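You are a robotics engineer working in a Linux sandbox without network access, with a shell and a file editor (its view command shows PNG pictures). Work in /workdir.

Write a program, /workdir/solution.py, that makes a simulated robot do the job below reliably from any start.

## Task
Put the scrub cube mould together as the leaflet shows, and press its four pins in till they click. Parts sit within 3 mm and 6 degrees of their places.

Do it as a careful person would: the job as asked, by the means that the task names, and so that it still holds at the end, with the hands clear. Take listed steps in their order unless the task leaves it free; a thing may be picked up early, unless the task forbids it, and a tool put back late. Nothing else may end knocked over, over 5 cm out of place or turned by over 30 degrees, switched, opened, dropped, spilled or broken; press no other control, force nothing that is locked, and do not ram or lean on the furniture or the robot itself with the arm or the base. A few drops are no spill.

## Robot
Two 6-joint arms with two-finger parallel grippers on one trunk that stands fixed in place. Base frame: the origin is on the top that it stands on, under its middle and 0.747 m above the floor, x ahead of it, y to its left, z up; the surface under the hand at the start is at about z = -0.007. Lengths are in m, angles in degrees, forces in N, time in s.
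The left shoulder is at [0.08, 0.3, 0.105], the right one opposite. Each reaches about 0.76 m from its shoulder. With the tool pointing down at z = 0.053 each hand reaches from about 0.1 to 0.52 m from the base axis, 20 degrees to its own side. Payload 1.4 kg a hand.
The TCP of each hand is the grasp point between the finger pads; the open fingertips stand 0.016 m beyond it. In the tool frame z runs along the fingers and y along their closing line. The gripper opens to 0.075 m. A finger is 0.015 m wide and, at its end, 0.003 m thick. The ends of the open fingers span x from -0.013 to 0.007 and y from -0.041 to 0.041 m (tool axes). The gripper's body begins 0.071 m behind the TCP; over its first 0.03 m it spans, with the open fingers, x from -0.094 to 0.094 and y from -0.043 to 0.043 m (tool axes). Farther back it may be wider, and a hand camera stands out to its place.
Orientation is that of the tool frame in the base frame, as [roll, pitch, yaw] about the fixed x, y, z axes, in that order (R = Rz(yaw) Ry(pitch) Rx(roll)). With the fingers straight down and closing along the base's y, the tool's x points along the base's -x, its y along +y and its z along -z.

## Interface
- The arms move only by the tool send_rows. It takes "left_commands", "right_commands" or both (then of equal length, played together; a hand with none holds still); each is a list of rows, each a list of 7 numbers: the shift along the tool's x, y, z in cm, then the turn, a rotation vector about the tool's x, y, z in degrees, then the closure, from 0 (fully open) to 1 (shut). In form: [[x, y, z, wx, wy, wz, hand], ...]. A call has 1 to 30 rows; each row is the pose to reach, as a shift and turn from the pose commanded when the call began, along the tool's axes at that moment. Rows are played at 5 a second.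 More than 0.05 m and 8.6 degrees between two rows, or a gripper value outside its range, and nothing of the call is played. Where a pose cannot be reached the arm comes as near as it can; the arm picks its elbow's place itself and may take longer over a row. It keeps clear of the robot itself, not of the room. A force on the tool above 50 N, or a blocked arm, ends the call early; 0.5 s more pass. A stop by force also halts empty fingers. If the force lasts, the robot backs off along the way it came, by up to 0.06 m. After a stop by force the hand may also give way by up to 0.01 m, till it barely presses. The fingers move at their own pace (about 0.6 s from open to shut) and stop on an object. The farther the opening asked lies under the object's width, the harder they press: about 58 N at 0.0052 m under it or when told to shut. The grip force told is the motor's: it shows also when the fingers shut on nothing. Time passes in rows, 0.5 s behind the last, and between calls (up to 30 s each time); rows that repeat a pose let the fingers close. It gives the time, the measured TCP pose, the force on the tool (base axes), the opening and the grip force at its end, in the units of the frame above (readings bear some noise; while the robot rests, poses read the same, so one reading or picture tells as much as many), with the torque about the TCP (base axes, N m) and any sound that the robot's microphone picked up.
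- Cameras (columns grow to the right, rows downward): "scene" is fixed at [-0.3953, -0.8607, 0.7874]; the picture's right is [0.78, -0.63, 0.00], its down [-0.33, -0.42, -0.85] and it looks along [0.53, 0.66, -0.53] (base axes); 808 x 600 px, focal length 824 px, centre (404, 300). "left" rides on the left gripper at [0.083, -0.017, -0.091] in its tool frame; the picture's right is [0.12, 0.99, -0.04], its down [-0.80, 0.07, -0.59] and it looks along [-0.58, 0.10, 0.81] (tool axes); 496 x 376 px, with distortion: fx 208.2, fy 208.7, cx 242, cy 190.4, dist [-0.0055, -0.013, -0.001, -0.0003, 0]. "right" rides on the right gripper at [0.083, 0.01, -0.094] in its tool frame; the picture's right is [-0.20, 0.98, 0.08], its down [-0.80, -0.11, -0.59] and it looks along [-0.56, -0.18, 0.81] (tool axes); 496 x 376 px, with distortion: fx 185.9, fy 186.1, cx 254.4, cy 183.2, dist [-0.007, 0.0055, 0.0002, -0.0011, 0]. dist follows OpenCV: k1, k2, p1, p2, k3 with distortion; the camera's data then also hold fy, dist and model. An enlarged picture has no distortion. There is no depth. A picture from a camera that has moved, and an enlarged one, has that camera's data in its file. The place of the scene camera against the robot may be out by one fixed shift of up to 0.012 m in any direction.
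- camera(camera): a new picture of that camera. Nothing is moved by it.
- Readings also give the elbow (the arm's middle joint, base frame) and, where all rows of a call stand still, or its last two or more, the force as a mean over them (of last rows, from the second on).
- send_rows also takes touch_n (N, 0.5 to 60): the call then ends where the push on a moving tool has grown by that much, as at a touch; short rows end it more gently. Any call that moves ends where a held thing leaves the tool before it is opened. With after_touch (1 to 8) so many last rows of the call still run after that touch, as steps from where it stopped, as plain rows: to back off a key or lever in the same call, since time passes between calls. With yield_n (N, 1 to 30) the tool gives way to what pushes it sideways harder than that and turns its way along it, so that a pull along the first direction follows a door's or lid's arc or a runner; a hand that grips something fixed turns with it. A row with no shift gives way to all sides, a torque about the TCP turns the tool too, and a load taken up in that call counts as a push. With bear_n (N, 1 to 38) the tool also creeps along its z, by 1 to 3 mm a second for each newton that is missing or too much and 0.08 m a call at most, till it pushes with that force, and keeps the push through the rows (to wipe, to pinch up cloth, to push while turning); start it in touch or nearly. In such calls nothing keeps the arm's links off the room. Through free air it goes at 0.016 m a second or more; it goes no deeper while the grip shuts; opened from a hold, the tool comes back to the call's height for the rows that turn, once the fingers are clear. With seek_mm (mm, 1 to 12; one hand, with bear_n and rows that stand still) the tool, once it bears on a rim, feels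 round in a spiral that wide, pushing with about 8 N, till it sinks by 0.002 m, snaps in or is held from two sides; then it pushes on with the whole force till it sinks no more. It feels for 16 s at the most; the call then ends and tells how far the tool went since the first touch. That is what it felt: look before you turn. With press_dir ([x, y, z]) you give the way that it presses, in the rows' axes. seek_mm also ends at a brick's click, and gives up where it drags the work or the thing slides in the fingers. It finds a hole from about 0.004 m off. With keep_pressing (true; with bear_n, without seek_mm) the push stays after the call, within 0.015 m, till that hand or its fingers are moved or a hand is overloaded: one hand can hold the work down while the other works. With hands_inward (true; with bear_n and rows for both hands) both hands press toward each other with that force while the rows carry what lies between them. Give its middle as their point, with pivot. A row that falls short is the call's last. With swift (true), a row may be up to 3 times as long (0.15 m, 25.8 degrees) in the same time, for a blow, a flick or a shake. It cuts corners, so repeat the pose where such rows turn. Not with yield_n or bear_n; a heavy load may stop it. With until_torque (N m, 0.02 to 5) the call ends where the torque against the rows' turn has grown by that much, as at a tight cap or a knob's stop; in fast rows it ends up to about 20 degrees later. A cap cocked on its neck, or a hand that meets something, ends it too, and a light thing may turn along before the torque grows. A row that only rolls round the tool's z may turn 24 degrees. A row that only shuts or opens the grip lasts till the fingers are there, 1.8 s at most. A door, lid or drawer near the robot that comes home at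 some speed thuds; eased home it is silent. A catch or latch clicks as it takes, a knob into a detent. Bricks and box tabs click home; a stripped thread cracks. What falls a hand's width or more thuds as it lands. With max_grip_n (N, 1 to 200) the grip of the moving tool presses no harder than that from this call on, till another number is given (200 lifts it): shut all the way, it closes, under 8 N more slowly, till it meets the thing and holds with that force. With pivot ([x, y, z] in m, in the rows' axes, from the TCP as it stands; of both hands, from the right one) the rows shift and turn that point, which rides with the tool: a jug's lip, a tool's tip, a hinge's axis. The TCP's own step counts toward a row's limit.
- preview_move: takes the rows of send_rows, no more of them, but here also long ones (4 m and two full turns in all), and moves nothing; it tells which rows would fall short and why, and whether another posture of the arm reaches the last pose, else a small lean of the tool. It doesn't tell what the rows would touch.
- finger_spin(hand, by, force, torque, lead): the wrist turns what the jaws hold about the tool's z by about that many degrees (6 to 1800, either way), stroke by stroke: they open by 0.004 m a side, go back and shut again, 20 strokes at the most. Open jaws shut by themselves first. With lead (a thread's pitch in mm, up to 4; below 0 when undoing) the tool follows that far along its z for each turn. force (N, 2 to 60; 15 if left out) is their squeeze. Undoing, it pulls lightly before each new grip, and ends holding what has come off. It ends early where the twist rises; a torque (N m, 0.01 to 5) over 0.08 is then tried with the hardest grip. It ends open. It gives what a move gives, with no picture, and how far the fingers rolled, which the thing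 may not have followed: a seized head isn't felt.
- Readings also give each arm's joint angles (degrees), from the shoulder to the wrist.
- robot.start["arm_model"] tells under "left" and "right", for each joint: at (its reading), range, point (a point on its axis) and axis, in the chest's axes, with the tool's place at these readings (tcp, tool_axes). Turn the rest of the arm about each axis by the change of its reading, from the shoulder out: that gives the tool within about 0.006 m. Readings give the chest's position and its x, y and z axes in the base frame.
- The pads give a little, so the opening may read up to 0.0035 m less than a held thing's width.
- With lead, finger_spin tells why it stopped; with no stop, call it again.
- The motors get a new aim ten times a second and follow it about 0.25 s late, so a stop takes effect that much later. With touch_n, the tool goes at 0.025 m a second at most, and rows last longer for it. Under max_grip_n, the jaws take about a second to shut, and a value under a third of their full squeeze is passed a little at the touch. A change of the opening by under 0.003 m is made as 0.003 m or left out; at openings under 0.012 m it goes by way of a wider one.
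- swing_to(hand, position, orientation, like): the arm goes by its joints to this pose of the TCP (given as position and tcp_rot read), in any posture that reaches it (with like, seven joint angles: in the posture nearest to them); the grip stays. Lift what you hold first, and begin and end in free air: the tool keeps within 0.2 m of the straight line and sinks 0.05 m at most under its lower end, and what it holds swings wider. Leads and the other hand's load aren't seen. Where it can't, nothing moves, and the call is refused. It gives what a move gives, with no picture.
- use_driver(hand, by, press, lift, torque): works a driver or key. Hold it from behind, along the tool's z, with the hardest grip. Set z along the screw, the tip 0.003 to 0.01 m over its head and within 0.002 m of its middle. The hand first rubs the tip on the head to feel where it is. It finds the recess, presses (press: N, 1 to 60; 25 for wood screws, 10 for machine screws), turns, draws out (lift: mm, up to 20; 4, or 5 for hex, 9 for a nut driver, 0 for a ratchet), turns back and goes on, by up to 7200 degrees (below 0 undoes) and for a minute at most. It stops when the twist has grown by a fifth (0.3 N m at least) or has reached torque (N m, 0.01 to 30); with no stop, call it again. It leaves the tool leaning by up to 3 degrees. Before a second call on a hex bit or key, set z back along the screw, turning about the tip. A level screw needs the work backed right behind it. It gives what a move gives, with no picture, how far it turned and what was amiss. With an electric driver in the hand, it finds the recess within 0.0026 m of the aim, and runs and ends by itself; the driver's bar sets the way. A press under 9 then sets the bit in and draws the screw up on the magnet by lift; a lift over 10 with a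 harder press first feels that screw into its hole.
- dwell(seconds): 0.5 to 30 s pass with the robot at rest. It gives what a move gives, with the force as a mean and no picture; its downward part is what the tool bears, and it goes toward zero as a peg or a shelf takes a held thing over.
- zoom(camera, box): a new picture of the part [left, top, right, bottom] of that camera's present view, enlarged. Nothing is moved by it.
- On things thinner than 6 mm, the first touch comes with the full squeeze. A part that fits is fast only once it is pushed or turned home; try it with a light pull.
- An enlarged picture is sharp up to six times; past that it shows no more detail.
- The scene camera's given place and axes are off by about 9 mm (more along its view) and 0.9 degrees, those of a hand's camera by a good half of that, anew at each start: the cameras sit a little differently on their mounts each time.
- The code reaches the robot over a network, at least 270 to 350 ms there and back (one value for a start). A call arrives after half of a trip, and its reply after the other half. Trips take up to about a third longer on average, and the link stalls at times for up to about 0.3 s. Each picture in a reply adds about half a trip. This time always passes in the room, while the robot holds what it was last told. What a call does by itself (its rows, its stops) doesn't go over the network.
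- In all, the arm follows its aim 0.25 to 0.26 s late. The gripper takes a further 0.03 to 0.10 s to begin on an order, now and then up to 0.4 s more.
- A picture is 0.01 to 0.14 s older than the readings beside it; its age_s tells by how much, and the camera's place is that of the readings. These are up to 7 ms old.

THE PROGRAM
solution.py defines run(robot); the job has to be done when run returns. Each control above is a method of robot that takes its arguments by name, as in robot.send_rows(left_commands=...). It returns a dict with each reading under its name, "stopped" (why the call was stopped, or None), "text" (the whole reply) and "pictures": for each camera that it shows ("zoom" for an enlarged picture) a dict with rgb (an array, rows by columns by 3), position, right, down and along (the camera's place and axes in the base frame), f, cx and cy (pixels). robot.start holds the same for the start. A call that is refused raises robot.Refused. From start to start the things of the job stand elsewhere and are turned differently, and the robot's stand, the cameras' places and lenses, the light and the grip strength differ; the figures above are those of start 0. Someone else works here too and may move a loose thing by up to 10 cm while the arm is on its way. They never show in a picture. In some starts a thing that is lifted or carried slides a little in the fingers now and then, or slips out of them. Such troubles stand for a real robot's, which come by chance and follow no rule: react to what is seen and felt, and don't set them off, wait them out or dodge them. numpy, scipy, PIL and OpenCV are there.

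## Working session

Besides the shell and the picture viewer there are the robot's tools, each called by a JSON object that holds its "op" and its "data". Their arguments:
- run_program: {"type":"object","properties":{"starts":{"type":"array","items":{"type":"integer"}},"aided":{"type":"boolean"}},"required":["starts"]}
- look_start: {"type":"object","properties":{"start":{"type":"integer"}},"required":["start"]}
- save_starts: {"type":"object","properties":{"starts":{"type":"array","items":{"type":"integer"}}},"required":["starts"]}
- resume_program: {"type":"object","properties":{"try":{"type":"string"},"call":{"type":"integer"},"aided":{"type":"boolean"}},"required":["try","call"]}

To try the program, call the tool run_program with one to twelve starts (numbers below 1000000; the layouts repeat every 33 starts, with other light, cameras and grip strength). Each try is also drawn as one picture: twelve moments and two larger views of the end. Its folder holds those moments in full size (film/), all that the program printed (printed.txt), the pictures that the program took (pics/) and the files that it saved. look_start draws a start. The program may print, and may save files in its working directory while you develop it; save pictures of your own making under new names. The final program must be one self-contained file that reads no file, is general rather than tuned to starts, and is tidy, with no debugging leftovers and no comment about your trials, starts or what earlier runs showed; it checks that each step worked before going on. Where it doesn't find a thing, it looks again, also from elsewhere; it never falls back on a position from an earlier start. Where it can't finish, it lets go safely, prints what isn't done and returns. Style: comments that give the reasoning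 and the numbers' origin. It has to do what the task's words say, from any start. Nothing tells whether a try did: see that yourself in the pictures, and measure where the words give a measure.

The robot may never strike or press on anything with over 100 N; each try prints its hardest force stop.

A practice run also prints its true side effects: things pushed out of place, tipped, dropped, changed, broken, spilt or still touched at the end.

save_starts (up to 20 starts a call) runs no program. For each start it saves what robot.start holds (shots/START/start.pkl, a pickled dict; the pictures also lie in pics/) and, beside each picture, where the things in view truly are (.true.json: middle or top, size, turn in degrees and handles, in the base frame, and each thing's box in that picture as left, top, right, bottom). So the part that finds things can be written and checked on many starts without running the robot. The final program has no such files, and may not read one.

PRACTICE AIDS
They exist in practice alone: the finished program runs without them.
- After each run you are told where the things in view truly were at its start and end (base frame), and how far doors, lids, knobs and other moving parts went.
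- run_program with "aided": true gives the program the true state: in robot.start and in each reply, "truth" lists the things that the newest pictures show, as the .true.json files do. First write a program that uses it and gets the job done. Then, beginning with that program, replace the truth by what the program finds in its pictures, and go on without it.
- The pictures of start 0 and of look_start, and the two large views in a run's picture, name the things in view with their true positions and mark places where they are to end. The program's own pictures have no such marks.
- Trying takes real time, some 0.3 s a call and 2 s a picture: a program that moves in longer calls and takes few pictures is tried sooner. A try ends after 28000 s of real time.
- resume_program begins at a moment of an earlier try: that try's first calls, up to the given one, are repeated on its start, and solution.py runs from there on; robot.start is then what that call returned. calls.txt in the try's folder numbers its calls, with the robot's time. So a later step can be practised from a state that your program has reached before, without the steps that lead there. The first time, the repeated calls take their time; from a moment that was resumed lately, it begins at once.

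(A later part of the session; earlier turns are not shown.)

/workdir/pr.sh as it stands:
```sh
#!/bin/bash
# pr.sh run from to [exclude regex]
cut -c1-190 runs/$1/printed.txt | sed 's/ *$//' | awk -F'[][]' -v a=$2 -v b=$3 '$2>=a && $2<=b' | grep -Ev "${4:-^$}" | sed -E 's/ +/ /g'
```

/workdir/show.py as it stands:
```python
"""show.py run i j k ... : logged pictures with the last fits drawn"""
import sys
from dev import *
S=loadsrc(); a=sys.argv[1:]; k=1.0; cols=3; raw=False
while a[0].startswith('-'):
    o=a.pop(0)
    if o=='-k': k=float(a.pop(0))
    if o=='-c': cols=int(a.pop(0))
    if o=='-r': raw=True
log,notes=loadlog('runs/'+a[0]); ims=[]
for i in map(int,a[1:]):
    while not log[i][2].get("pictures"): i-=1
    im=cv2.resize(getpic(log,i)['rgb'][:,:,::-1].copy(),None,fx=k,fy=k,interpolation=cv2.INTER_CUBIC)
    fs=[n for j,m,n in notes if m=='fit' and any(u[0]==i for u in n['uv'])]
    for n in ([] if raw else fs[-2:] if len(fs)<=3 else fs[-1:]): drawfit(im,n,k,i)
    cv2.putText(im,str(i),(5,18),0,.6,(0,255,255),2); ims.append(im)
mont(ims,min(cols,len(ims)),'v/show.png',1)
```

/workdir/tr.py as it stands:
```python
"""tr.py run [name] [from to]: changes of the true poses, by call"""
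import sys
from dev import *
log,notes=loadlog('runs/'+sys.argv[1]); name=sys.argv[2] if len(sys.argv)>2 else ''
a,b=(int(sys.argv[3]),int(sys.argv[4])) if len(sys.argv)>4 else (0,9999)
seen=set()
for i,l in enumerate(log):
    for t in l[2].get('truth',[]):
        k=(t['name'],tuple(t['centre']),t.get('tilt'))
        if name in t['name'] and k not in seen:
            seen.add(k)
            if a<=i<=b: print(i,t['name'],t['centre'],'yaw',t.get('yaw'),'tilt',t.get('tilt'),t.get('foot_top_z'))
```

```bash
cd /workdir && python3 show.py -c 3 032_start100 690 691 717 718 761 910 2>&1 | tail -1; ./pr.sh 032_start100 688 722 "steer|held|gripped|plate" | cut -c1-130; python3 tr.py 032_start100 pin 688 912 | awk 'NR%3==0' | head -20
```

```text
[692] pin [203.37 339.79 16.14] [0.02 0.99 0.1 ] [0.88 0.74] [1.14 0.76] miss 0.2
[692] SHOVE pin left -24.1 [203.37 339.79 16.14] [204.82 399.77 16.14] [ 0.26 -0. -0.97]
[694] refit [ 0.78 -0.47 -0.26 0.26 0.01 0.38] 0.86
[696] refit [-0.43 -0.57 -0.15 0.05 0. -0.56] 0.93
[701] straddle over 12 away 0.0 [ 2.05 -0.5 -0.88] [-0.4 -0.5 1.4]
[706] shoved [-2.46 -1.57 -1.57] [-1.2 -3.5 -0.6] -0.6
[708] shoved [-3.68 -2.4 -1.7 ] [-1.9 -3.5 -2. ] 8.6
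[710] shoved [-3.6 -1.96 -1.53] [-0.3 -1.2 0. ] 10.3
[714] TRAY moved [-4.3 7.09 -2.18 0.66 0.28 -2.71]
[720] pin [208.33 357.91 14.81] [0.16 0.99 0.01] [0.89 0.64] [1.15 0.66] miss 0.1
[720] SHOVE pin left -25.4 [208.33 357.91 14.81] [218.21 417.1 14.81] [ 0.25 -0.07 -0.97]
[722] refit [ 1.52 -0.41 0.04 -0.07 0.01 0.18] 0.80
709 locking pin [0.212, 0.347, 0.013] yaw -10.0 tilt 90 [0.003, 0.023]
753 locking pin [0.218, 0.371, 0.013] yaw -11.0 tilt 90 [0.003, 0.023]
811 locking pin [0.217, 0.367, 0.013] yaw -10.0 tilt 90 [0.003, 0.023]
835 locking pin [0.215, 0.359, 0.013] yaw -9.0 tilt 90 [0.003, 0.023]
872 locking pin [0.209, 0.336, 0.013] yaw -8.0 tilt 89 [0.003, 0.023]
875 locking pin [0.211, 0.339, 0.013] yaw -38.0 tilt 81 [0.0, 0.026]
903 locking pin [0.213, 0.346, 0.013] yaw -29.0 tilt 84 [0.001, 0.025]
```

View /workdir/v/show.png

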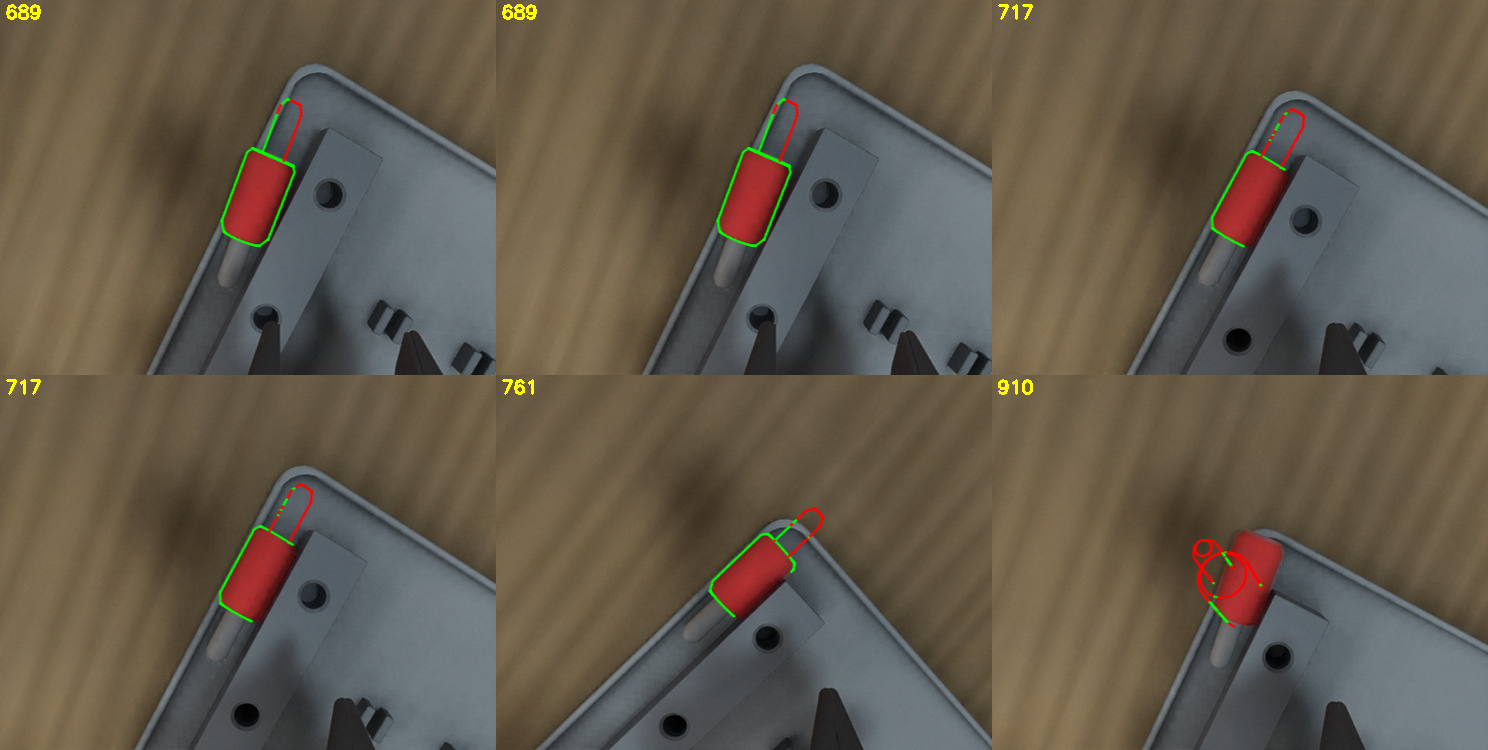

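```bash
cd /workdir && for r in $(ls -d runs/0[23]*_start1 runs/0[23]*_start20 runs/0[23]*_start27 runs/032_start119 runs/032_start126 2>/dev/null); do echo "== $r"; grep -E "SHOVE|MOVE pin [a-z]* -(1[5-9]|[2-9][0-9])|SETBACK|one" $r/printed.txt | cut -c1-135 | sed -E 's/ +/ /g' | head -9; done; ./pr.sh 032_start100 721 725; ./pr.sh 032_start100 913 926 | cut -c1-110
```

```text
== runs/020_start20
[382] push 4 [-0.1 0.01 -4.25] [-3.4 -4.5 0.8] None
[383] push 8 [ 0.83 1. -4.77] [3. 2.3 8.6] None
[384] push 12 [ 1.47 -0.04 -5.48] [ 3.3 3.7 12.8] None
[435] push 4 [-1.41 -2.41 -4.4 ] [-3.6 -3.9 0.1] None
[436] push 8 [-0.92 -1.84 -6.41] [-1.1 -1.7 4.9] None
[503] push 4 [-0.2 -1.95 -5.03] [ 0.2 -0.8 3.9] None
[504] push 8 [ 0.44 -0.08 -6.25] [-0.2 -0.7 7.1] None
[509] MOVE pin left -55.4 [163.25 285.88 7.07] lean 60 w 8 [3. 0.] [-442.06 27.42 -8.24]
[521] SETBACK the fingers haven't closed on the pin as they should
== runs/021_start1
[353] push 4 [-0.67 0.71 1.68] [1.6 1.5 6.8] None
[354] push 8 [-0.13 -0.9 2. ] [0. 0.2 8.3] None
[355] push 12 [-0.25 -0.53 -3.81] [-0.4 0.3 9.4] None
[356] push 16 [-0.19 -0.25 -4.56] [ 1.9 0.9 16.2] None
[357] push 20 [-0.87 -0.12 -5.12] [-2.8 -3. 17.3] None
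[416] push 4 [-0.96 -1.93 -0.78] [0.9 1. 6. ] None
[417] push 8 [-0.17 -1.1 -2.81] [ 0. -2.4 4.4] None
[418] push 12 [-0.68 -0.84 -3.16] [-1. -0.9 11.1] None
[419] push 16 [-0.04 -1.17 -4.16] [-0.9 -1.7 13.4] None
== runs/021_start27
[81] STOP stopped in row 7 (left hand): the held thing left the tool; the commanded pose is now the measured one ["left joints allow a 
[81] SETBACK the left arm was stopped: stopped in row 7 (left hand): the held thing left the tool; the commanded pose is now the measur
[405] push 4 [1.36 0.61 3.66] [2. 1.7 7.2] None
[406] push 8 [-1.51 -1.5 -0.22] [-2.6 -3.8 3.6] None
[407] push 12 [-3.03 -0.62 -1.97] [-2. -2. 9.6] None
[408] push 16 [-1.27 -1.07 -2.63] [-1.7 -1.8 15.1] None
[409] push 20 [-2.24 -1.36 -3.4 ] [-3.8 -2.7 18.5] None
[450] push 4 [ 0.08 -0.04 -2.88] [ 1.5 -0.6 4.5] None
[451] push 8 [ 0.96 -0.54 -2.49] [-0.2 -0.2 6.7] None
== runs/024_start1
[229] SETBACK the cross divider can't be set in as it is held
[239] SETBACK the cross divider can't be set in as it is held
[245] SETBACK the cross divider can't be set in as it is held
[251] SETBACK the cross divider can't be set in as it is held
[257] SETBACK the cross divider can't be set in as it is held
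[263] SETBACK the cross divider can't be set in as it is held
[269] SETBACK the cross divider can't be set in as it is held
[275] SETBACK the cross divider can't be set in as it is held
[281] SETBACK the cross divider can't be set in as it is held
== runs/024_start20
[382] push 4 [ 0.03 0.95 -9.12] [-3.6 -3.4 1.9] None
[383] push 8 [-0.14 1.65 -9.63] [2.1 1.6 8.5] None
[384] push 12 [ 1.2 -0.04 -10.43] [ 2.3 3.4 12.1] None
[386] push 20 [ 0.62 0.59 -14.97] [-0.8 0.3 19.4] None
[387] push 24 [ -0.41 -0.17 -16.19] [ 0.3 2. 23.7] None
[424] push 4 [-0.74 -0.99 -9.32] [-2.1 0.9 2.5] None
[425] push 8 [ 0.29 -0.51 -10.81] [ 0.1 -0.7 6. ] None
[427] push 16 [ 0.37 -0.48 -14.99] [ 3.9 -3.9 19. ] None
[428] push 20 [ 0.52 -0.35 -14.53] [ 2.2 -2.8 23.4] None
== runs/024_start27
[387] push 4 [ 0.85 -1.11 -8.83] [0.9 0.4 5.1] None
[388] push 8 [ 0.31 0.33 -8.45] [ 8.3 2.5 10.4] None
[389] push 12 [ 0.41 0.32 -8.95] [ 1.1 -0.2 11.5] None
[390] push 16 [ 0.2 0.5 -8.86] [ 0.9 0.4 16.3] None
[391] push 20 [ 0.14 0.07 -9.56] [ 1.5 0.9 18.4] None
[393] push 28 [ -0.77 0.76 -15.07] [ 1.8 -0.9 27. ] None
[394] push 32 [ -0.51 0.12 -18.28] [ 1.8 0.8 30.3] None
[436] push 4 [-1.17 0.29 -8.16] [-6.6 2.6 1.3] None
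[437] push 8 [ 1.23 0.58 -7.42] [ 1.6 -1.6 8.1] None
== runs/026_start1
[362] push 4 [ 0.51 0.27 -9.73] [1.8 0.5 5. ] None
[363] push 8 [ 0.78 -0.12 -9.51] [3.5 1.1 9.7] None
[364] push 12 [ 0.02 0.06 -9.75] [ 4.1 2.4 14. ] None
[365] push 16 [ -0.22 -0.11 -10.25] [ 1.7 0. 14.6] None
[367] push 24 [ -0.17 0.75 -14.32] [ 1.1 1.4 23.2] None
[368] push 28 [ -1.06 -0.21 -15.72] [ 2.2 1.9 27.6] None
[433] push 4 [-0.62 -0.49 -9.14] [-0.1 -2.7 2.4] None
[434] push 8 [-0.37 -0.56 -9.2 ] [-1.6 -4. 6.5] None
[435] push 12 [ 0.51 -0.28 -9.81] [-2.2 -4.8 9.5] None
== runs/026_start27
[372] push 4 [-0.18 -0.33 -9.33] [-8.1 -4.4 -0.7] None
[373] push 8 [ 0.28 0.08 -8.74] [2.2 1.4 8.1] None
[374] push 12 [-0.28 0.61 -8.83] [ 2.2 0.6 12.9] None
[375] push 16 [-0.27 0.28 -9.43] [-0.7 1.2 14.1] None
[376] push 20 [-0.18 0.88 -9.62] [-3.7 -1.9 17.6] None
[378] push 28 [ -0.62 0.94 -15.58] [ 2.4 1.5 28.2] None
[379] push 32 [ 0.55 0.73 -19.12] [ 1.2 2.1 30. ] None
[427] push 4 [ 0.11 -0.24 -7.16] [ 4.2 -2.3 7.4] None
[428] push 8 [ 1.01 0.03 -6.31] [ 0.9 -1.3 9.4] None
== runs/032_start119
[384] push 4 [-0.78 0.25 -9.3 ] [-1.6 -2. 3.3] None
[385] push 8 [ 0.01 -0.29 -8.82] [ 1.3 -0.1 7.8] None
[386] push 12 [-0.77 0.66 -8.54] [ 2.5 0.9 11.1] None
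[387] push 16 [-0.08 -1.15 -9.07] [ 0.2 -0.3 15.4] None
[389] push 24 [ -1.69 -0.69 -14.78] [-2.2 -1.8 22.1] None
[390] push 28 [ -1.69 -2.04 -18.78] [-2.6 -2.9 25.8] None
[428] push 4 [ 0.73 -0.82 -7.18] [-4.2 4.5 2.9] None
[429] push 8 [ 0.17 -0.91 -7.23] [ 1.2 -1. 8.7] None
[430] push 12 [ 0.36 -1.03 -7.76] [ 3. -3.7 12.6] None
== runs/032_start126
[381] push 4 [ 1.77 -0.55 -5.62] [0.7 0.1 5.5] None
[382] push 8 [ 0.65 -0.19 -7.79] [-2.3 1.8 5.6] None
[383] push 12 [-0.31 -0.52 -8.29] [ 0.2 -4.3 13.4] None
[384] push 16 [-1.22 -1.36 -8.66] [ 2.4 -0.1 17.3] None
[385] push 20 [ 0.77 -0.41 -8.39] [-0.7 0.3 18.2] None
[387] push 28 [ -0.47 0.69 -14.65] [-0.2 -1.4 26.8] None
[388] push 32 [ -1.2 0.62 -16.42] [ 0. -2.2 30.8] None
[428] push 4 [-1.83 0.7 -9.18] [-1.4 1.9 3. ] None
[429] push 8 [-0.01 0.18 -8.69] [-2. 2.2 6.3] None
[722] refit [ 1.52 -0.41 0.04 -0.07 0.01 0.18] 0.80
[724] refit [0. 0. 0. 0. 0. 0.] 0.00
[724] SETBACK the pin isn't where it was
[913] pin [208.9 357.23 14.66] [0. 0.99 0.12] [0.92 0.59] [1.21 0.59] miss 0.1
[913] pin [205.07 352.76 25.02] [-0.38 0.3 0.88] [0.33 0.25] [ 0. -0.] miss 1.2
[913] MOVE pin left -25.7 [208.9 357.23 14.66] lean 90 w 17 [0. 0.] [-426.71 0.34 -5.58] [-0.12 -0. -0.99]
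[915] refit [ 0.14 1.25 -0.08 0.35 0.01 0.56] 0.98
[917] refit [0.26 0.4 0.46 0.26 0.03 0.07] 0.97
[917] steer [ 0.31 -2.44 0.75]
[918] steer [-0.81 -1.34 -0.55]
[919] steer [-1.83 0.06 -0.81]
[920] steer [ 0.02 0.46 -0.26]
[921] straddle over 20 away 0.0 [ 2.85 0.79 -0.95] [0.2 0.1 1.6]
[921] steer [ 2.85 0.79 -0.95]
[922] steer [ 0.63 1.09 -0.51]
[923] gripped 15.2
[925] held [0.45 0.17 0.64 0.02 5.55 1.63] 0.73
[925] DELIVER -inf -20.0
[925] LAY [288.08 435.63 6.01] [-0.43 0.9 0. ]
```

```bash
cd /workdir && wc -l src/*.py && cat build.sh sub.py && cat src/i_hands.py
```

```text
    92 src/a_kin.py
   183 src/b_shapes.py
   224 src/c_vision.py
   262 src/d_arm.py
   131 src/e_room.py
   255 src/f_find.py
   292 src/g_bench.py
   132 src/h_plan.py
   338 src/i_hands.py
   365 src/j_job.py
    47 src/z_log.py
  2321 total
#!/bin/bash
# usage: build.sh file1 file2 ... -> dev solution.py with logger
cat "$@" src/z_log.py > solution.py && python3 -m py_compile solution.py
def sub(p,a,b):
    import glob
    p=glob.glob('src/%s_*.py'%p)[0] if len(p)==1 else p
    s=open(p).read(); assert s.count(a)==1,(p,a,s.count(a)); open(p,'w').write(s.replace(a,b))
def between(p,a,b,new):
    """replace from a up to (not including) b; b=None: to the end"""
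    import glob
    p=glob.glob('src/%s_*.py'%p)[0] if len(p)==1 else p
    s=open(p).read(); assert s.count(a)==1,(p,a,s.count(a)); i=s.index(a); j=len(s) if b is None else s.index(b,i); open(p,'w').write(s[:i]+new+s[j:])


# ---------------------------------------------------------------- handling

HOVER = 0.004  # the gap at which a hand or its load is steered over the place where it is to go down
# Where a part is tried in turn when it doesn't go in: mm along the pads, mm across them, degrees of yaw. The camera
# tells least of a pin's tip along the pads, and of a plate's far end, which the fingers hide.
PIN_TRIES = [(0, 0, 0), (0, 0, 0), (2.5, 0, 0), (-2.5, 0, 0), (5, 0, 0), (-5, 0, 0)]
PLATE_TRIES = [(0, 0, 0), (0, 0, 0), (0, 0, 0.4), (0, 0, -0.4), (0, 0.8, 0), (0, -0.8, 0), (1.2, 0, 0), (-1.2, 0, 0)]
UPRIGHT_COSINE = math.cos(8 * DEG)
IN_PADS = (1, 0, 1, 0, 1, 0)  # the shifts and the turn that a part is free to make between the pads


def steer(arm, measure, tolerance, points=(TIPS,), rounds=5):
    """Bring the tool to the goal that measure gives each time anew, till these points of it are near enough."""
    for _ in range(rounds):
        goal = measure()
        misses = apply(arm.pose, points) - apply(goal, points)
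        dbg("   steer", misses.ravel() / MM)
        if norm(misses[:, :2]).max() < tolerance and np.abs(misses[:, Z]).max() < tolerance + 1.5 * MM:
            break
        (arm.slide if norm(misses).max() > 0.007 else arm.nudge)(goal)
        tolerance *= 1.15
    return goal


def check_grip(arm):
    # The thinnest part is 4 mm thick, and the pads give by about one.
    if arm.held is not None and arm.width < 1.5 * MM:
        name, arm.held = arm.held.name, None
        raise Setback(f"the {name} has slipped out of the fingers")


def feet(shape):
    """A pin's tip, or the two ends of a plate's lower edge."""
    if shape.name == "pin":
        return np.array([(0, 0, PIN_TIP * shape.unit)])
    return np.array([(-shape.half_length, 0, 0), (shape.half_length, 0, 0)])


class Hands(Bench):
    def __init__(self, robot):
        super().__init__(robot)
        self.move = None  # the last one begun
        self.known = set()  # the kinds of parts that have been looked for since anything may have moved them
        self.taken = []  # the parts as they were when they were picked off the table

    def refit(self, arm, part, reach):
        """Note and give the pose of a loose part as the hand's camera now sees it."""
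        pin, others = part.shape.name == "pin", self.others(part) + self.other_hand(arm)[:1]
        picture = arm.look(apply(part.pose, 1.3 * part.shape.points) if pin else None)
        if pin or part.pose[Z, Z] < UPRIGHT_COSINE:
            attitude = frame(part.pose[:3, :3])
            place, share = fit_near([picture], [Part(part.shape, attitude)], frame(origin=part.pose[:3, 3]),
                                    (4, 4, 1.5, 0.7, 0.7, 6), reach, others)
            pose = place @ attitude
        else:
            # What one arm has seen may be as much as 8 mm elsewhere for the other.
            guesses = part.pose @ shift(y=np.array([0, -reach, reach]) * MM)
            pose, _ = best_fit([picture], part.shape, guesses, STANDING_DOUBTS, 6, others)
            pose, share = fit_standing(picture, part.shape, pose, others, doubt=MM)
        dbg("refit", gap(part.pose, pose) / np.repeat([MM, DEG], 3), "%.2f" % share)
        if share < (0.4 if pin else 0.5):
            raise Setback(f"the {part.shape.name} isn't where it was")
        part.pose[:] = pose
        return pose

    def straddle(self, arm, part, grip):
        """Bring the open fingers down round a loose part, from high above it. Gives the pose meant for the tool."""
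        tool = self.refit(arm, part, 7) @ grip
        heights = np.arange(0, LIFT, MM)
        over = heights[room_for_hand(arm, raised(tool, heights), 0, hulls_of([part])) < HOVER + 2 * MM].max(initial=0.012)
        # Beside a wall, the hand comes down well away from it, so as not to land on its top, and then goes up to it.
        sides = raised(tool, over) @ shift(y=np.array([-HOVER, HOVER]))
        away = np.diff(np.minimum(room_for_hand(arm, sides, arm.opening, self.boxes(arm, part)), HOVER))[0] / 2
        for aside in (0, 0, 1.5 * MM, -1.5 * MM):
            arm.slide(raised(tool, over) @ shift(y=away))
            tool = self.refit(arm, part, 2) @ grip
            aim = tool @ shift(y=aside - away / 4)
            steer(arm, lambda: raised(aim, over), (0.9 if part.shape.name == "pin" else 1.2) * MM)
            arm.sink(aim, 2.5 * MM, way_up(aim))
            miss = apply(arm.pose, TIPS) - apply(aim, TIPS)
            dbg("straddle", "over %.0f away %.1f" % (over / MM, away / MM), miss / MM, arm.force)
            if norm(np.cross(miss, way_up(aim))) > 9 * MM:
                break  # The hand is sliding off something, which it would drag along.
            if miss @ way_up(aim) < 5.5 * MM:
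                steer(arm, lambda: aim, (1.2 if part.shape.name == "pin" else 2.5) * MM, rounds=2)
                return tool
        raise Setback(f"the fingers have met something beside the {part.shape.name}")

    def pick(self, move):
        arm, part, shape, grip = move.arm, move.part, move.part.shape, move.grip @ move.kind.offset
        dbg("MOVE", shape.name, move.arm.hand, "%.1f" % move.merit, move.part.pose[:3, 3] / MM, "lean", round(math.acos(min(1, -move.grip[Z, Z])) / DEG), "w", round(move.kind.width / MM), twist(move.kind.offset)[[1, 5]] / (MM, DEG), (inv(self.base) @ move.goal)[:3, 3] / MM, (part.pose @ grip)[Z, :3])
        self.move = move
        arm.failures.append(part.pose @ grip)
        self.travel(arm, arm.joints_for(raised(part.pose @ grip, LIFT)), opening=move.kind.opening)
        tool = self.straddle(arm, part, grip)
        # A plate that is snatched into line flings the light tray about; a pin that stands free must be caught before it topples.
        if not arm.grip(move.kind.width, softly=shape.name != "pin"):
            raise Setback(f"the fingers haven't closed on the {shape.name} as they should")
        self.forget(part)
        arm.held, arm.hold = shape, motion(twist(inv(arm.pose) @ tool) * IN_PADS) @ inv(move.grip)
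        if self.handing:
            arm.partner.held = None
            arm.partner.set_opening(FULL_OPENING)
            self.part_hands()
        else:
            self.taken.append(part)
            self.withdraw(arm, tool)
        check_grip(arm)
        arm.failures.pop()

    def shove(self, move):
        arm, part = move.arm, move.part
        dbg("SHOVE", part.shape.name, arm.hand, "%.1f" % move.merit, part.pose[:3, 3] / MM, move.goal[:3, 3] / MM, (part.pose @ move.grip)[:3, Z])
        arm.failures.append(part.pose @ move.grip)
        self.travel(arm, arm.joints_for(raised(part.pose @ move.grip, LIFT)), opening=0.0)
        tool = self.straddle(arm, part, move.grip)
        way, spot = unit(gap(part.pose, move.goal)[:3]), apply(inv(self.see_tray(arm.look())[0]), part.pose[:3, 3])
        # Sinking fingertips would jam the part against the tray, which is light and mustn't be dragged along.
        for goal in straight(tool, shift(z=3 * MM) @ move.goal @ move.grip, 0.02, 5 * DEG):
            arm.slide(goal, 0.005)
            dragged = (apply(self.see_tray(arm.look())[0], spot) - part.pose[:3, 3]) @ way
            dbg("shoved", gap(goal, arm.pose)[:3] / MM, arm.force, "%.1f" % (dragged / MM))
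            if dragged > 0.01 and norm(spot) < 0.2:
                break
        arm.relax()
        self.withdraw(arm, arm.pose)
        self.known = set()

    def part_hands(self):
        """End a handover: the empty hand draws back and goes out of the way."""
        for arm in self.arms:
            if self.handing and arm.held is None:
                self.withdraw(arm, arm.pose)
                self.park(arm)
        self.handing = False

    def let_go(self, arm):
        with contextlib.suppress(Setback):
            arm.slide(arm.pose)
        arm.held = None
        arm.set_opening(min(arm.width + GAPE, FULL_OPENING))
        self.withdraw(arm, arm.pose)

    def withdraw(self, arm, start):
        """Raise the hand over this pose as far as it reaches, by LIFT at most."""
        poses = raised(start, np.linspace(0, LIFT, 11))
        arm.slide(poses[max(0, np.cumprod(arm.slack(arm.joints_for(poses)) > 0).sum() - 1)], 0.008)

    def see_held(self, arm, picture=None):
        """The pose in the tool of the held part, which may have slid and turned in the plane of the pads."""
        shape, reach = arm.held, 6
        check_grip(arm)
        if shape.name == "pin":
            picture, reach = arm.look(apply(arm.pose @ arm.hold, 1.3 * shape.points)), 2
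        elif picture is None:
            picture = arm.look()
        members = [Part(shape, arm.hold)]
        # The camera looks along the pads, so the grip tells the part's tilt better than a picture, unless it has slid.
        pose, share = fit([picture], members, arm.pose, (2, 0.3, 2, 0.2, 3 if shape.name == "pin" else 1, 0.3), reach, self.mould())
        slid = None, 0
        for k, (x, z, angle) in enumerate(sorted(grid((0, -4, 4, -8, 8), (0, -4, 4, 8, 12), (0, -8, 8, -16, 16)).T, key=norm)):
            guess = arm.pose @ shift(x * MM, 0, z * MM) @ turn(Y, angle * DEG)
            free = fit([picture], members, guess, (3, 0.3, 3, 0.2, 4, 0.3), reach, self.mould())
            # Of so many guesses, some will fit a little better by chance.
            if k == 0 or free[1] > share + 0.1:
                slid = best_of([slid, free])
            if max(share, slid[1]) > 0.68:
                break
        dbg("held", twist(inv(arm.pose) @ pose) / np.repeat([MM, DEG], 3), "%.2f" % share)
        if slid[1] < max(share + 0.04, 0.6 if shape.name == "pin" else 0.45):
            if share < 0.45:
                raise Setback(f"the {shape.name} can't be made out between the fingers")
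            slip, lasting = twist(inv(arm.pose) @ pose), (shape.name != "pin", 0, 0, 0, 0, 0)
        else:
            slip, lasting = twist(inv(arm.pose) @ slid[0]), IN_PADS
            dbg("slid", slip / np.repeat([MM, DEG], 3), "%.2f" % slid[1])
        seen, arm.hold = motion(slip) @ arm.hold, motion(slip * lasting) @ arm.hold
        return seen

    def glance_at_held(self, arm):
        """The same, where it will do to go by the grip if the fingers hide the part."""
        check_grip(arm)
        with contextlib.suppress(Setback):
            return self.see_held(arm)
        return arm.hold

    def see_mould(self, picture, reach, load=()):
        base, share = fit_near([picture], self.built, self.base, (4, 4, 3, 0.5, 0.5, 1.5), reach, load)
        dbg("mould", twist(inv(self.base) @ base) / np.repeat([MM, DEG], 3), "%.2f" % share)
        if share < 0.55:
            raise Setback("the mould isn't where it was")
        self.base = base

    def place(self, arm, seat):
        """Set the held part into this seat of the mould."""
        shape, ends = arm.held, feet(arm.held)
        if shape.name == "pin":
            depth, tries, play = (-HEAD_HALF - PIN_TIP - PIN_PROUD) * self.unit, PIN_TRIES, 2.5 * MM
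        else:
            depth, tries, play = GROOVE_DEPTH * self.unit if PLATES[shape.name][4] else shape.height, PLATE_TRIES, 1 * MM

        def seated(reach=2):
            """The tool's pose with the part in its seat. Both are seen from one place, so the camera's errors drop out."""
            picture = arm.look()
            hold = self.see_held(arm, picture)
            self.see_mould(picture, reach, [Part(shape, arm.pose @ hold)])
            return self.base @ seat @ inv(hold)

        arm.failures.append(self.base @ seat @ inv(arm.hold))
        self.travel(arm, arm.joints_for(shift(z=LIFT) @ self.base @ seat @ inv(arm.hold)))
        self.forget_clicks()
        drift = 0
        for forth, aside, yaw in np.array(tries) * (MM, MM, DEG):
            goal = seated(6)
            if ease(arm, goal[None], arm.width, self.boxes(arm), HOVER)[0] == -np.inf:
                break  # The part has slid so that the hand would meet something.
            across = unit(goal[:3, Y] * (1, 1, 0))
            along = np.cross(across, (0, 0, 1))
            over = np.r_[(forth - drift) * along + aside * across + (0, 0, depth + HOVER), 0, 0, yaw]
            arm.slide(shift(z=2 * MM) @ nudged(goal, over))
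            goal = steer(arm, lambda: nudged(seated(), over), 0.75 * MM, apply(arm.hold, ends))
            # 7 mm too far makes the soft arm push with about 3 N.
            arm.sink(goal, depth + HOVER + 0.007)
            # Little is seen of a part that is in, so the hold measured before is the truer one.
            hold, goal = arm.hold, seated(3)
            misses = apply(arm.pose @ arm.hold, ends) - apply(goal @ arm.hold, ends)
            dbg("   at", (misses @ np.c_[along, across, (0, 0, 1)]).ravel() / MM, arm.force)
            proud, off = misses[:, Z].max(), norm(misses[:, :2].mean(0))
            # The deeper a part has gone, the less it can be anywhere but in its seat.
            if self.clicked() or proud < min(0.6 * depth, 0.012) and off < np.interp(proud, (0, 3 * MM), (7.5 * MM, 4.5 * MM)):
                if shape.name == "pin" and proud > 1.5 * MM:
                    # A pin that has only caught in the mouth of its hole would lean over when it is let go.
                    arm.push(arm.command, (2, 4, 6, 8, 8), apply(arm.hold, ends[0]))
                    dbg("   deeper", (apply(arm.pose @ arm.hold, ends) - apply(goal @ arm.hold, ends)).ravel() / MM, arm.force)
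                    arm.relax()
                self.built.append(Part(shape, seat))
                self.unchecked = True
                self.let_go(arm)
                return
            # The arm doesn't go quite straight down, and will stray in the same way the next time.
            drift += np.clip((misses.mean(0) @ along - forth) / 2, -play, play)
            arm.hold = hold
            arm.slide(shift(z=depth + 2 * HOVER - misses[:, Z].min()) @ arm.pose)
        raise Setback(f"the {shape.name} doesn't go in")

    def clicked(self):
        return any(arm.heard_click for arm in self.arms)

    def forget_clicks(self):
        for arm in self.arms:
            arm.heard_click = False

    def easiest_goal(self, arm, goals, merits):
        """Of these places for the held part, each with a merit of its own: the best, as (merit, pose)."""
        choices = [easiest(arm, arm.held, [goal], inv(arm.hold)[None], arm.width + GAPE, self.boxes(arm)) for goal in goals]
        return max(((ease[0] + merit, pose[0]) for (ease, pose), merit in zip(choices, merits)), key=lambda choice: choice[0])

    def put_back(self, arm):
        """Put the held part down where such a part has been taken from or, failing that, on the bare table."""
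        places = [part.pose for part in self.taken[::-1] if part.shape is arm.held]
        x, y, yaw, roll = grid(np.arange(0.13, 0.35, 0.05), np.arange(-0.45, 0.46, 0.075), range(0, 180, 45), (-90, 0, 90))
        spare = shift(x, y) @ turn(Z, yaw * DEG) @ turn(X, roll * DEG)
        spare = shift(z=self.table - apply(spare, arm.held.points)[..., Z].min(1)) @ spare
        neighbours = np.less(rooms_round(apply(spare, arm.held.points), 0, self.boxes(arm)), 0.015).sum(0)
        spare = spare[neighbours == 1]  # the table itself
        merit, pose = self.easiest_goal(arm, [*places, *spare], [*-np.arange(len(places)), *[LAST_RESORT] * len(spare)])
        if merit == -np.inf:
            raise Setback(f"the {arm.held.name} can't be put down as it is held")
        self.lay_down(arm, pose)
        self.known = set()

    def lay_down(self, arm, pose):
        dbg("LAY", pose[:3, 3] / MM, pose[:3, Z])
        goal = pose @ inv(arm.hold)
        arm.failures.append(goal)
        self.travel(arm, arm.joints_for(raised(goal, LIFT)))
        goal = pose @ inv(self.glance_at_held(arm))
        # The pegs that hold a plate in its tray are 12 mm high.
        steer(arm, lambda: raised(goal, 0.012 + HOVER), 1 * MM, rounds=1 if arm.held.name == "pin" else 4)
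        arm.sink(goal, 0.005, way_up(goal))
        dbg("laid", gap(goal, arm.pose)[:3] / MM, arm.force)
        self.loose.append(Part(arm.held, unspun(pose) if arm.held.name == "pin" else pose))
        self.let_go(arm)
        arm.failures.pop()

    def press(self, point, most):
        """Push down on this point of the mould with the shut fingertips, with this force at most, till after a click."""
        hover = 9 * MM  # a pin may stand some millimetres higher than it should
        tools = shift(*point) @ pointing_down(np.arange(0, 360, 15) * DEG) @ shift(PINCH[X, 3], 0, -FINGERTIP - hover)

        def merit(arm):
            # A push is commanded centimetres beyond the pose, and the robot refuses it if the hand would meet the arm there.
            room = np.fmin(clearances(arm, arm.joints_for(self.base @ tools), 0, []).min(1), FAR)
            distance = norm(apply(self.base, point) - arm.foot[:3, 3])
            return ease(arm, self.base @ tools, 0, self.boxes(arm), 0.012) + room / 0.01 - distance

        merits = np.array([merit(arm) for arm in self.arms])
        if merits.max() == -np.inf:
            raise Setback("no hand reaches the place to press")
        arm, tool = self.arms[merits.max(1).argmax()], tools[merits.max(0).argmax()]
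        arm.failures.append(self.base @ tool)
        self.travel(arm, arm.joints_for(shift(z=0.012) @ self.base @ tool), opening=0.0)

        def measure(reach=2):
            self.see_mould(arm.look(), reach)
            return self.base @ tool

        arm.slide(shift(z=2 * MM) @ measure(6))
        arm.sink(steer(arm, measure, 1.0 * MM), hover)
        rest, since_click = arm.command.copy(), 0
        for force in range(4, most + 1, 4):
            arm.push(rest, (force - 2, force))
            off = arm.tips_under(0.8 * force) - apply(self.base @ tool, TIPS)
            dbg("push", force, off / MM, arm.force, arm.reply.get("heard"))
            # The click comes up to 2 mm before the end. Over 8 mm off, the fingertips are about to slide from the pin.
            since_click += self.clicked()
            if since_click > 2 or norm(off[:2]) > 0.008 or off[Z] < -hover - 0.016:
                break
            # The load bends the arm aside, and the fingertips would tip the pin over with them.
            rest[:3, 3] = *(rest[:2, 3] - np.clip(1.5 * off[:2], -4 * MM, 4 * MM)), arm.reading[Z, 3]
        arm.relax()
        self.withdraw(arm, arm.pose)

    def inspect(self, part):
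        """The pose of a part of the mould in the frame of its seat, seen from a slant; None if it isn't there."""
        shape, middle = part.shape, apply(self.base @ part.pose, part.shape.points.mean(0))
        arm = self.arm_for(middle)
        slant = (lambda sights: sights[:, Z]) if shape.name == "pin" else lambda sights: np.abs(sights @ (self.base @ part.pose)[:3, Y])
        self.view(arm, middle, (0.24, 0.28), lambda postures, sights: slant(sights))
        picture = arm.look(apply(self.base, self.built[0].shape.points))
        self.see_mould(picture, 6)
        rest = [Part(other.shape, self.base @ other.pose) for other in self.built if other is not part]
        guesses = self.base @ part.pose @ shift(z=np.array([0, 5, 10, -5, -10]) * MM)
        pose, share = best_fit([picture], shape, guesses, (0.5, 0.3, 5, 0.3, 2, 0.2), 3, rest)
        dbg("rises", shape.name, (apply(inv(self.base @ part.pose) @ pose, feet(shape)) - feet(shape))[:, Z] / MM, "%.2f" % share)
        return inv(self.base @ part.pose) @ pose if share > 0.55 else None
```

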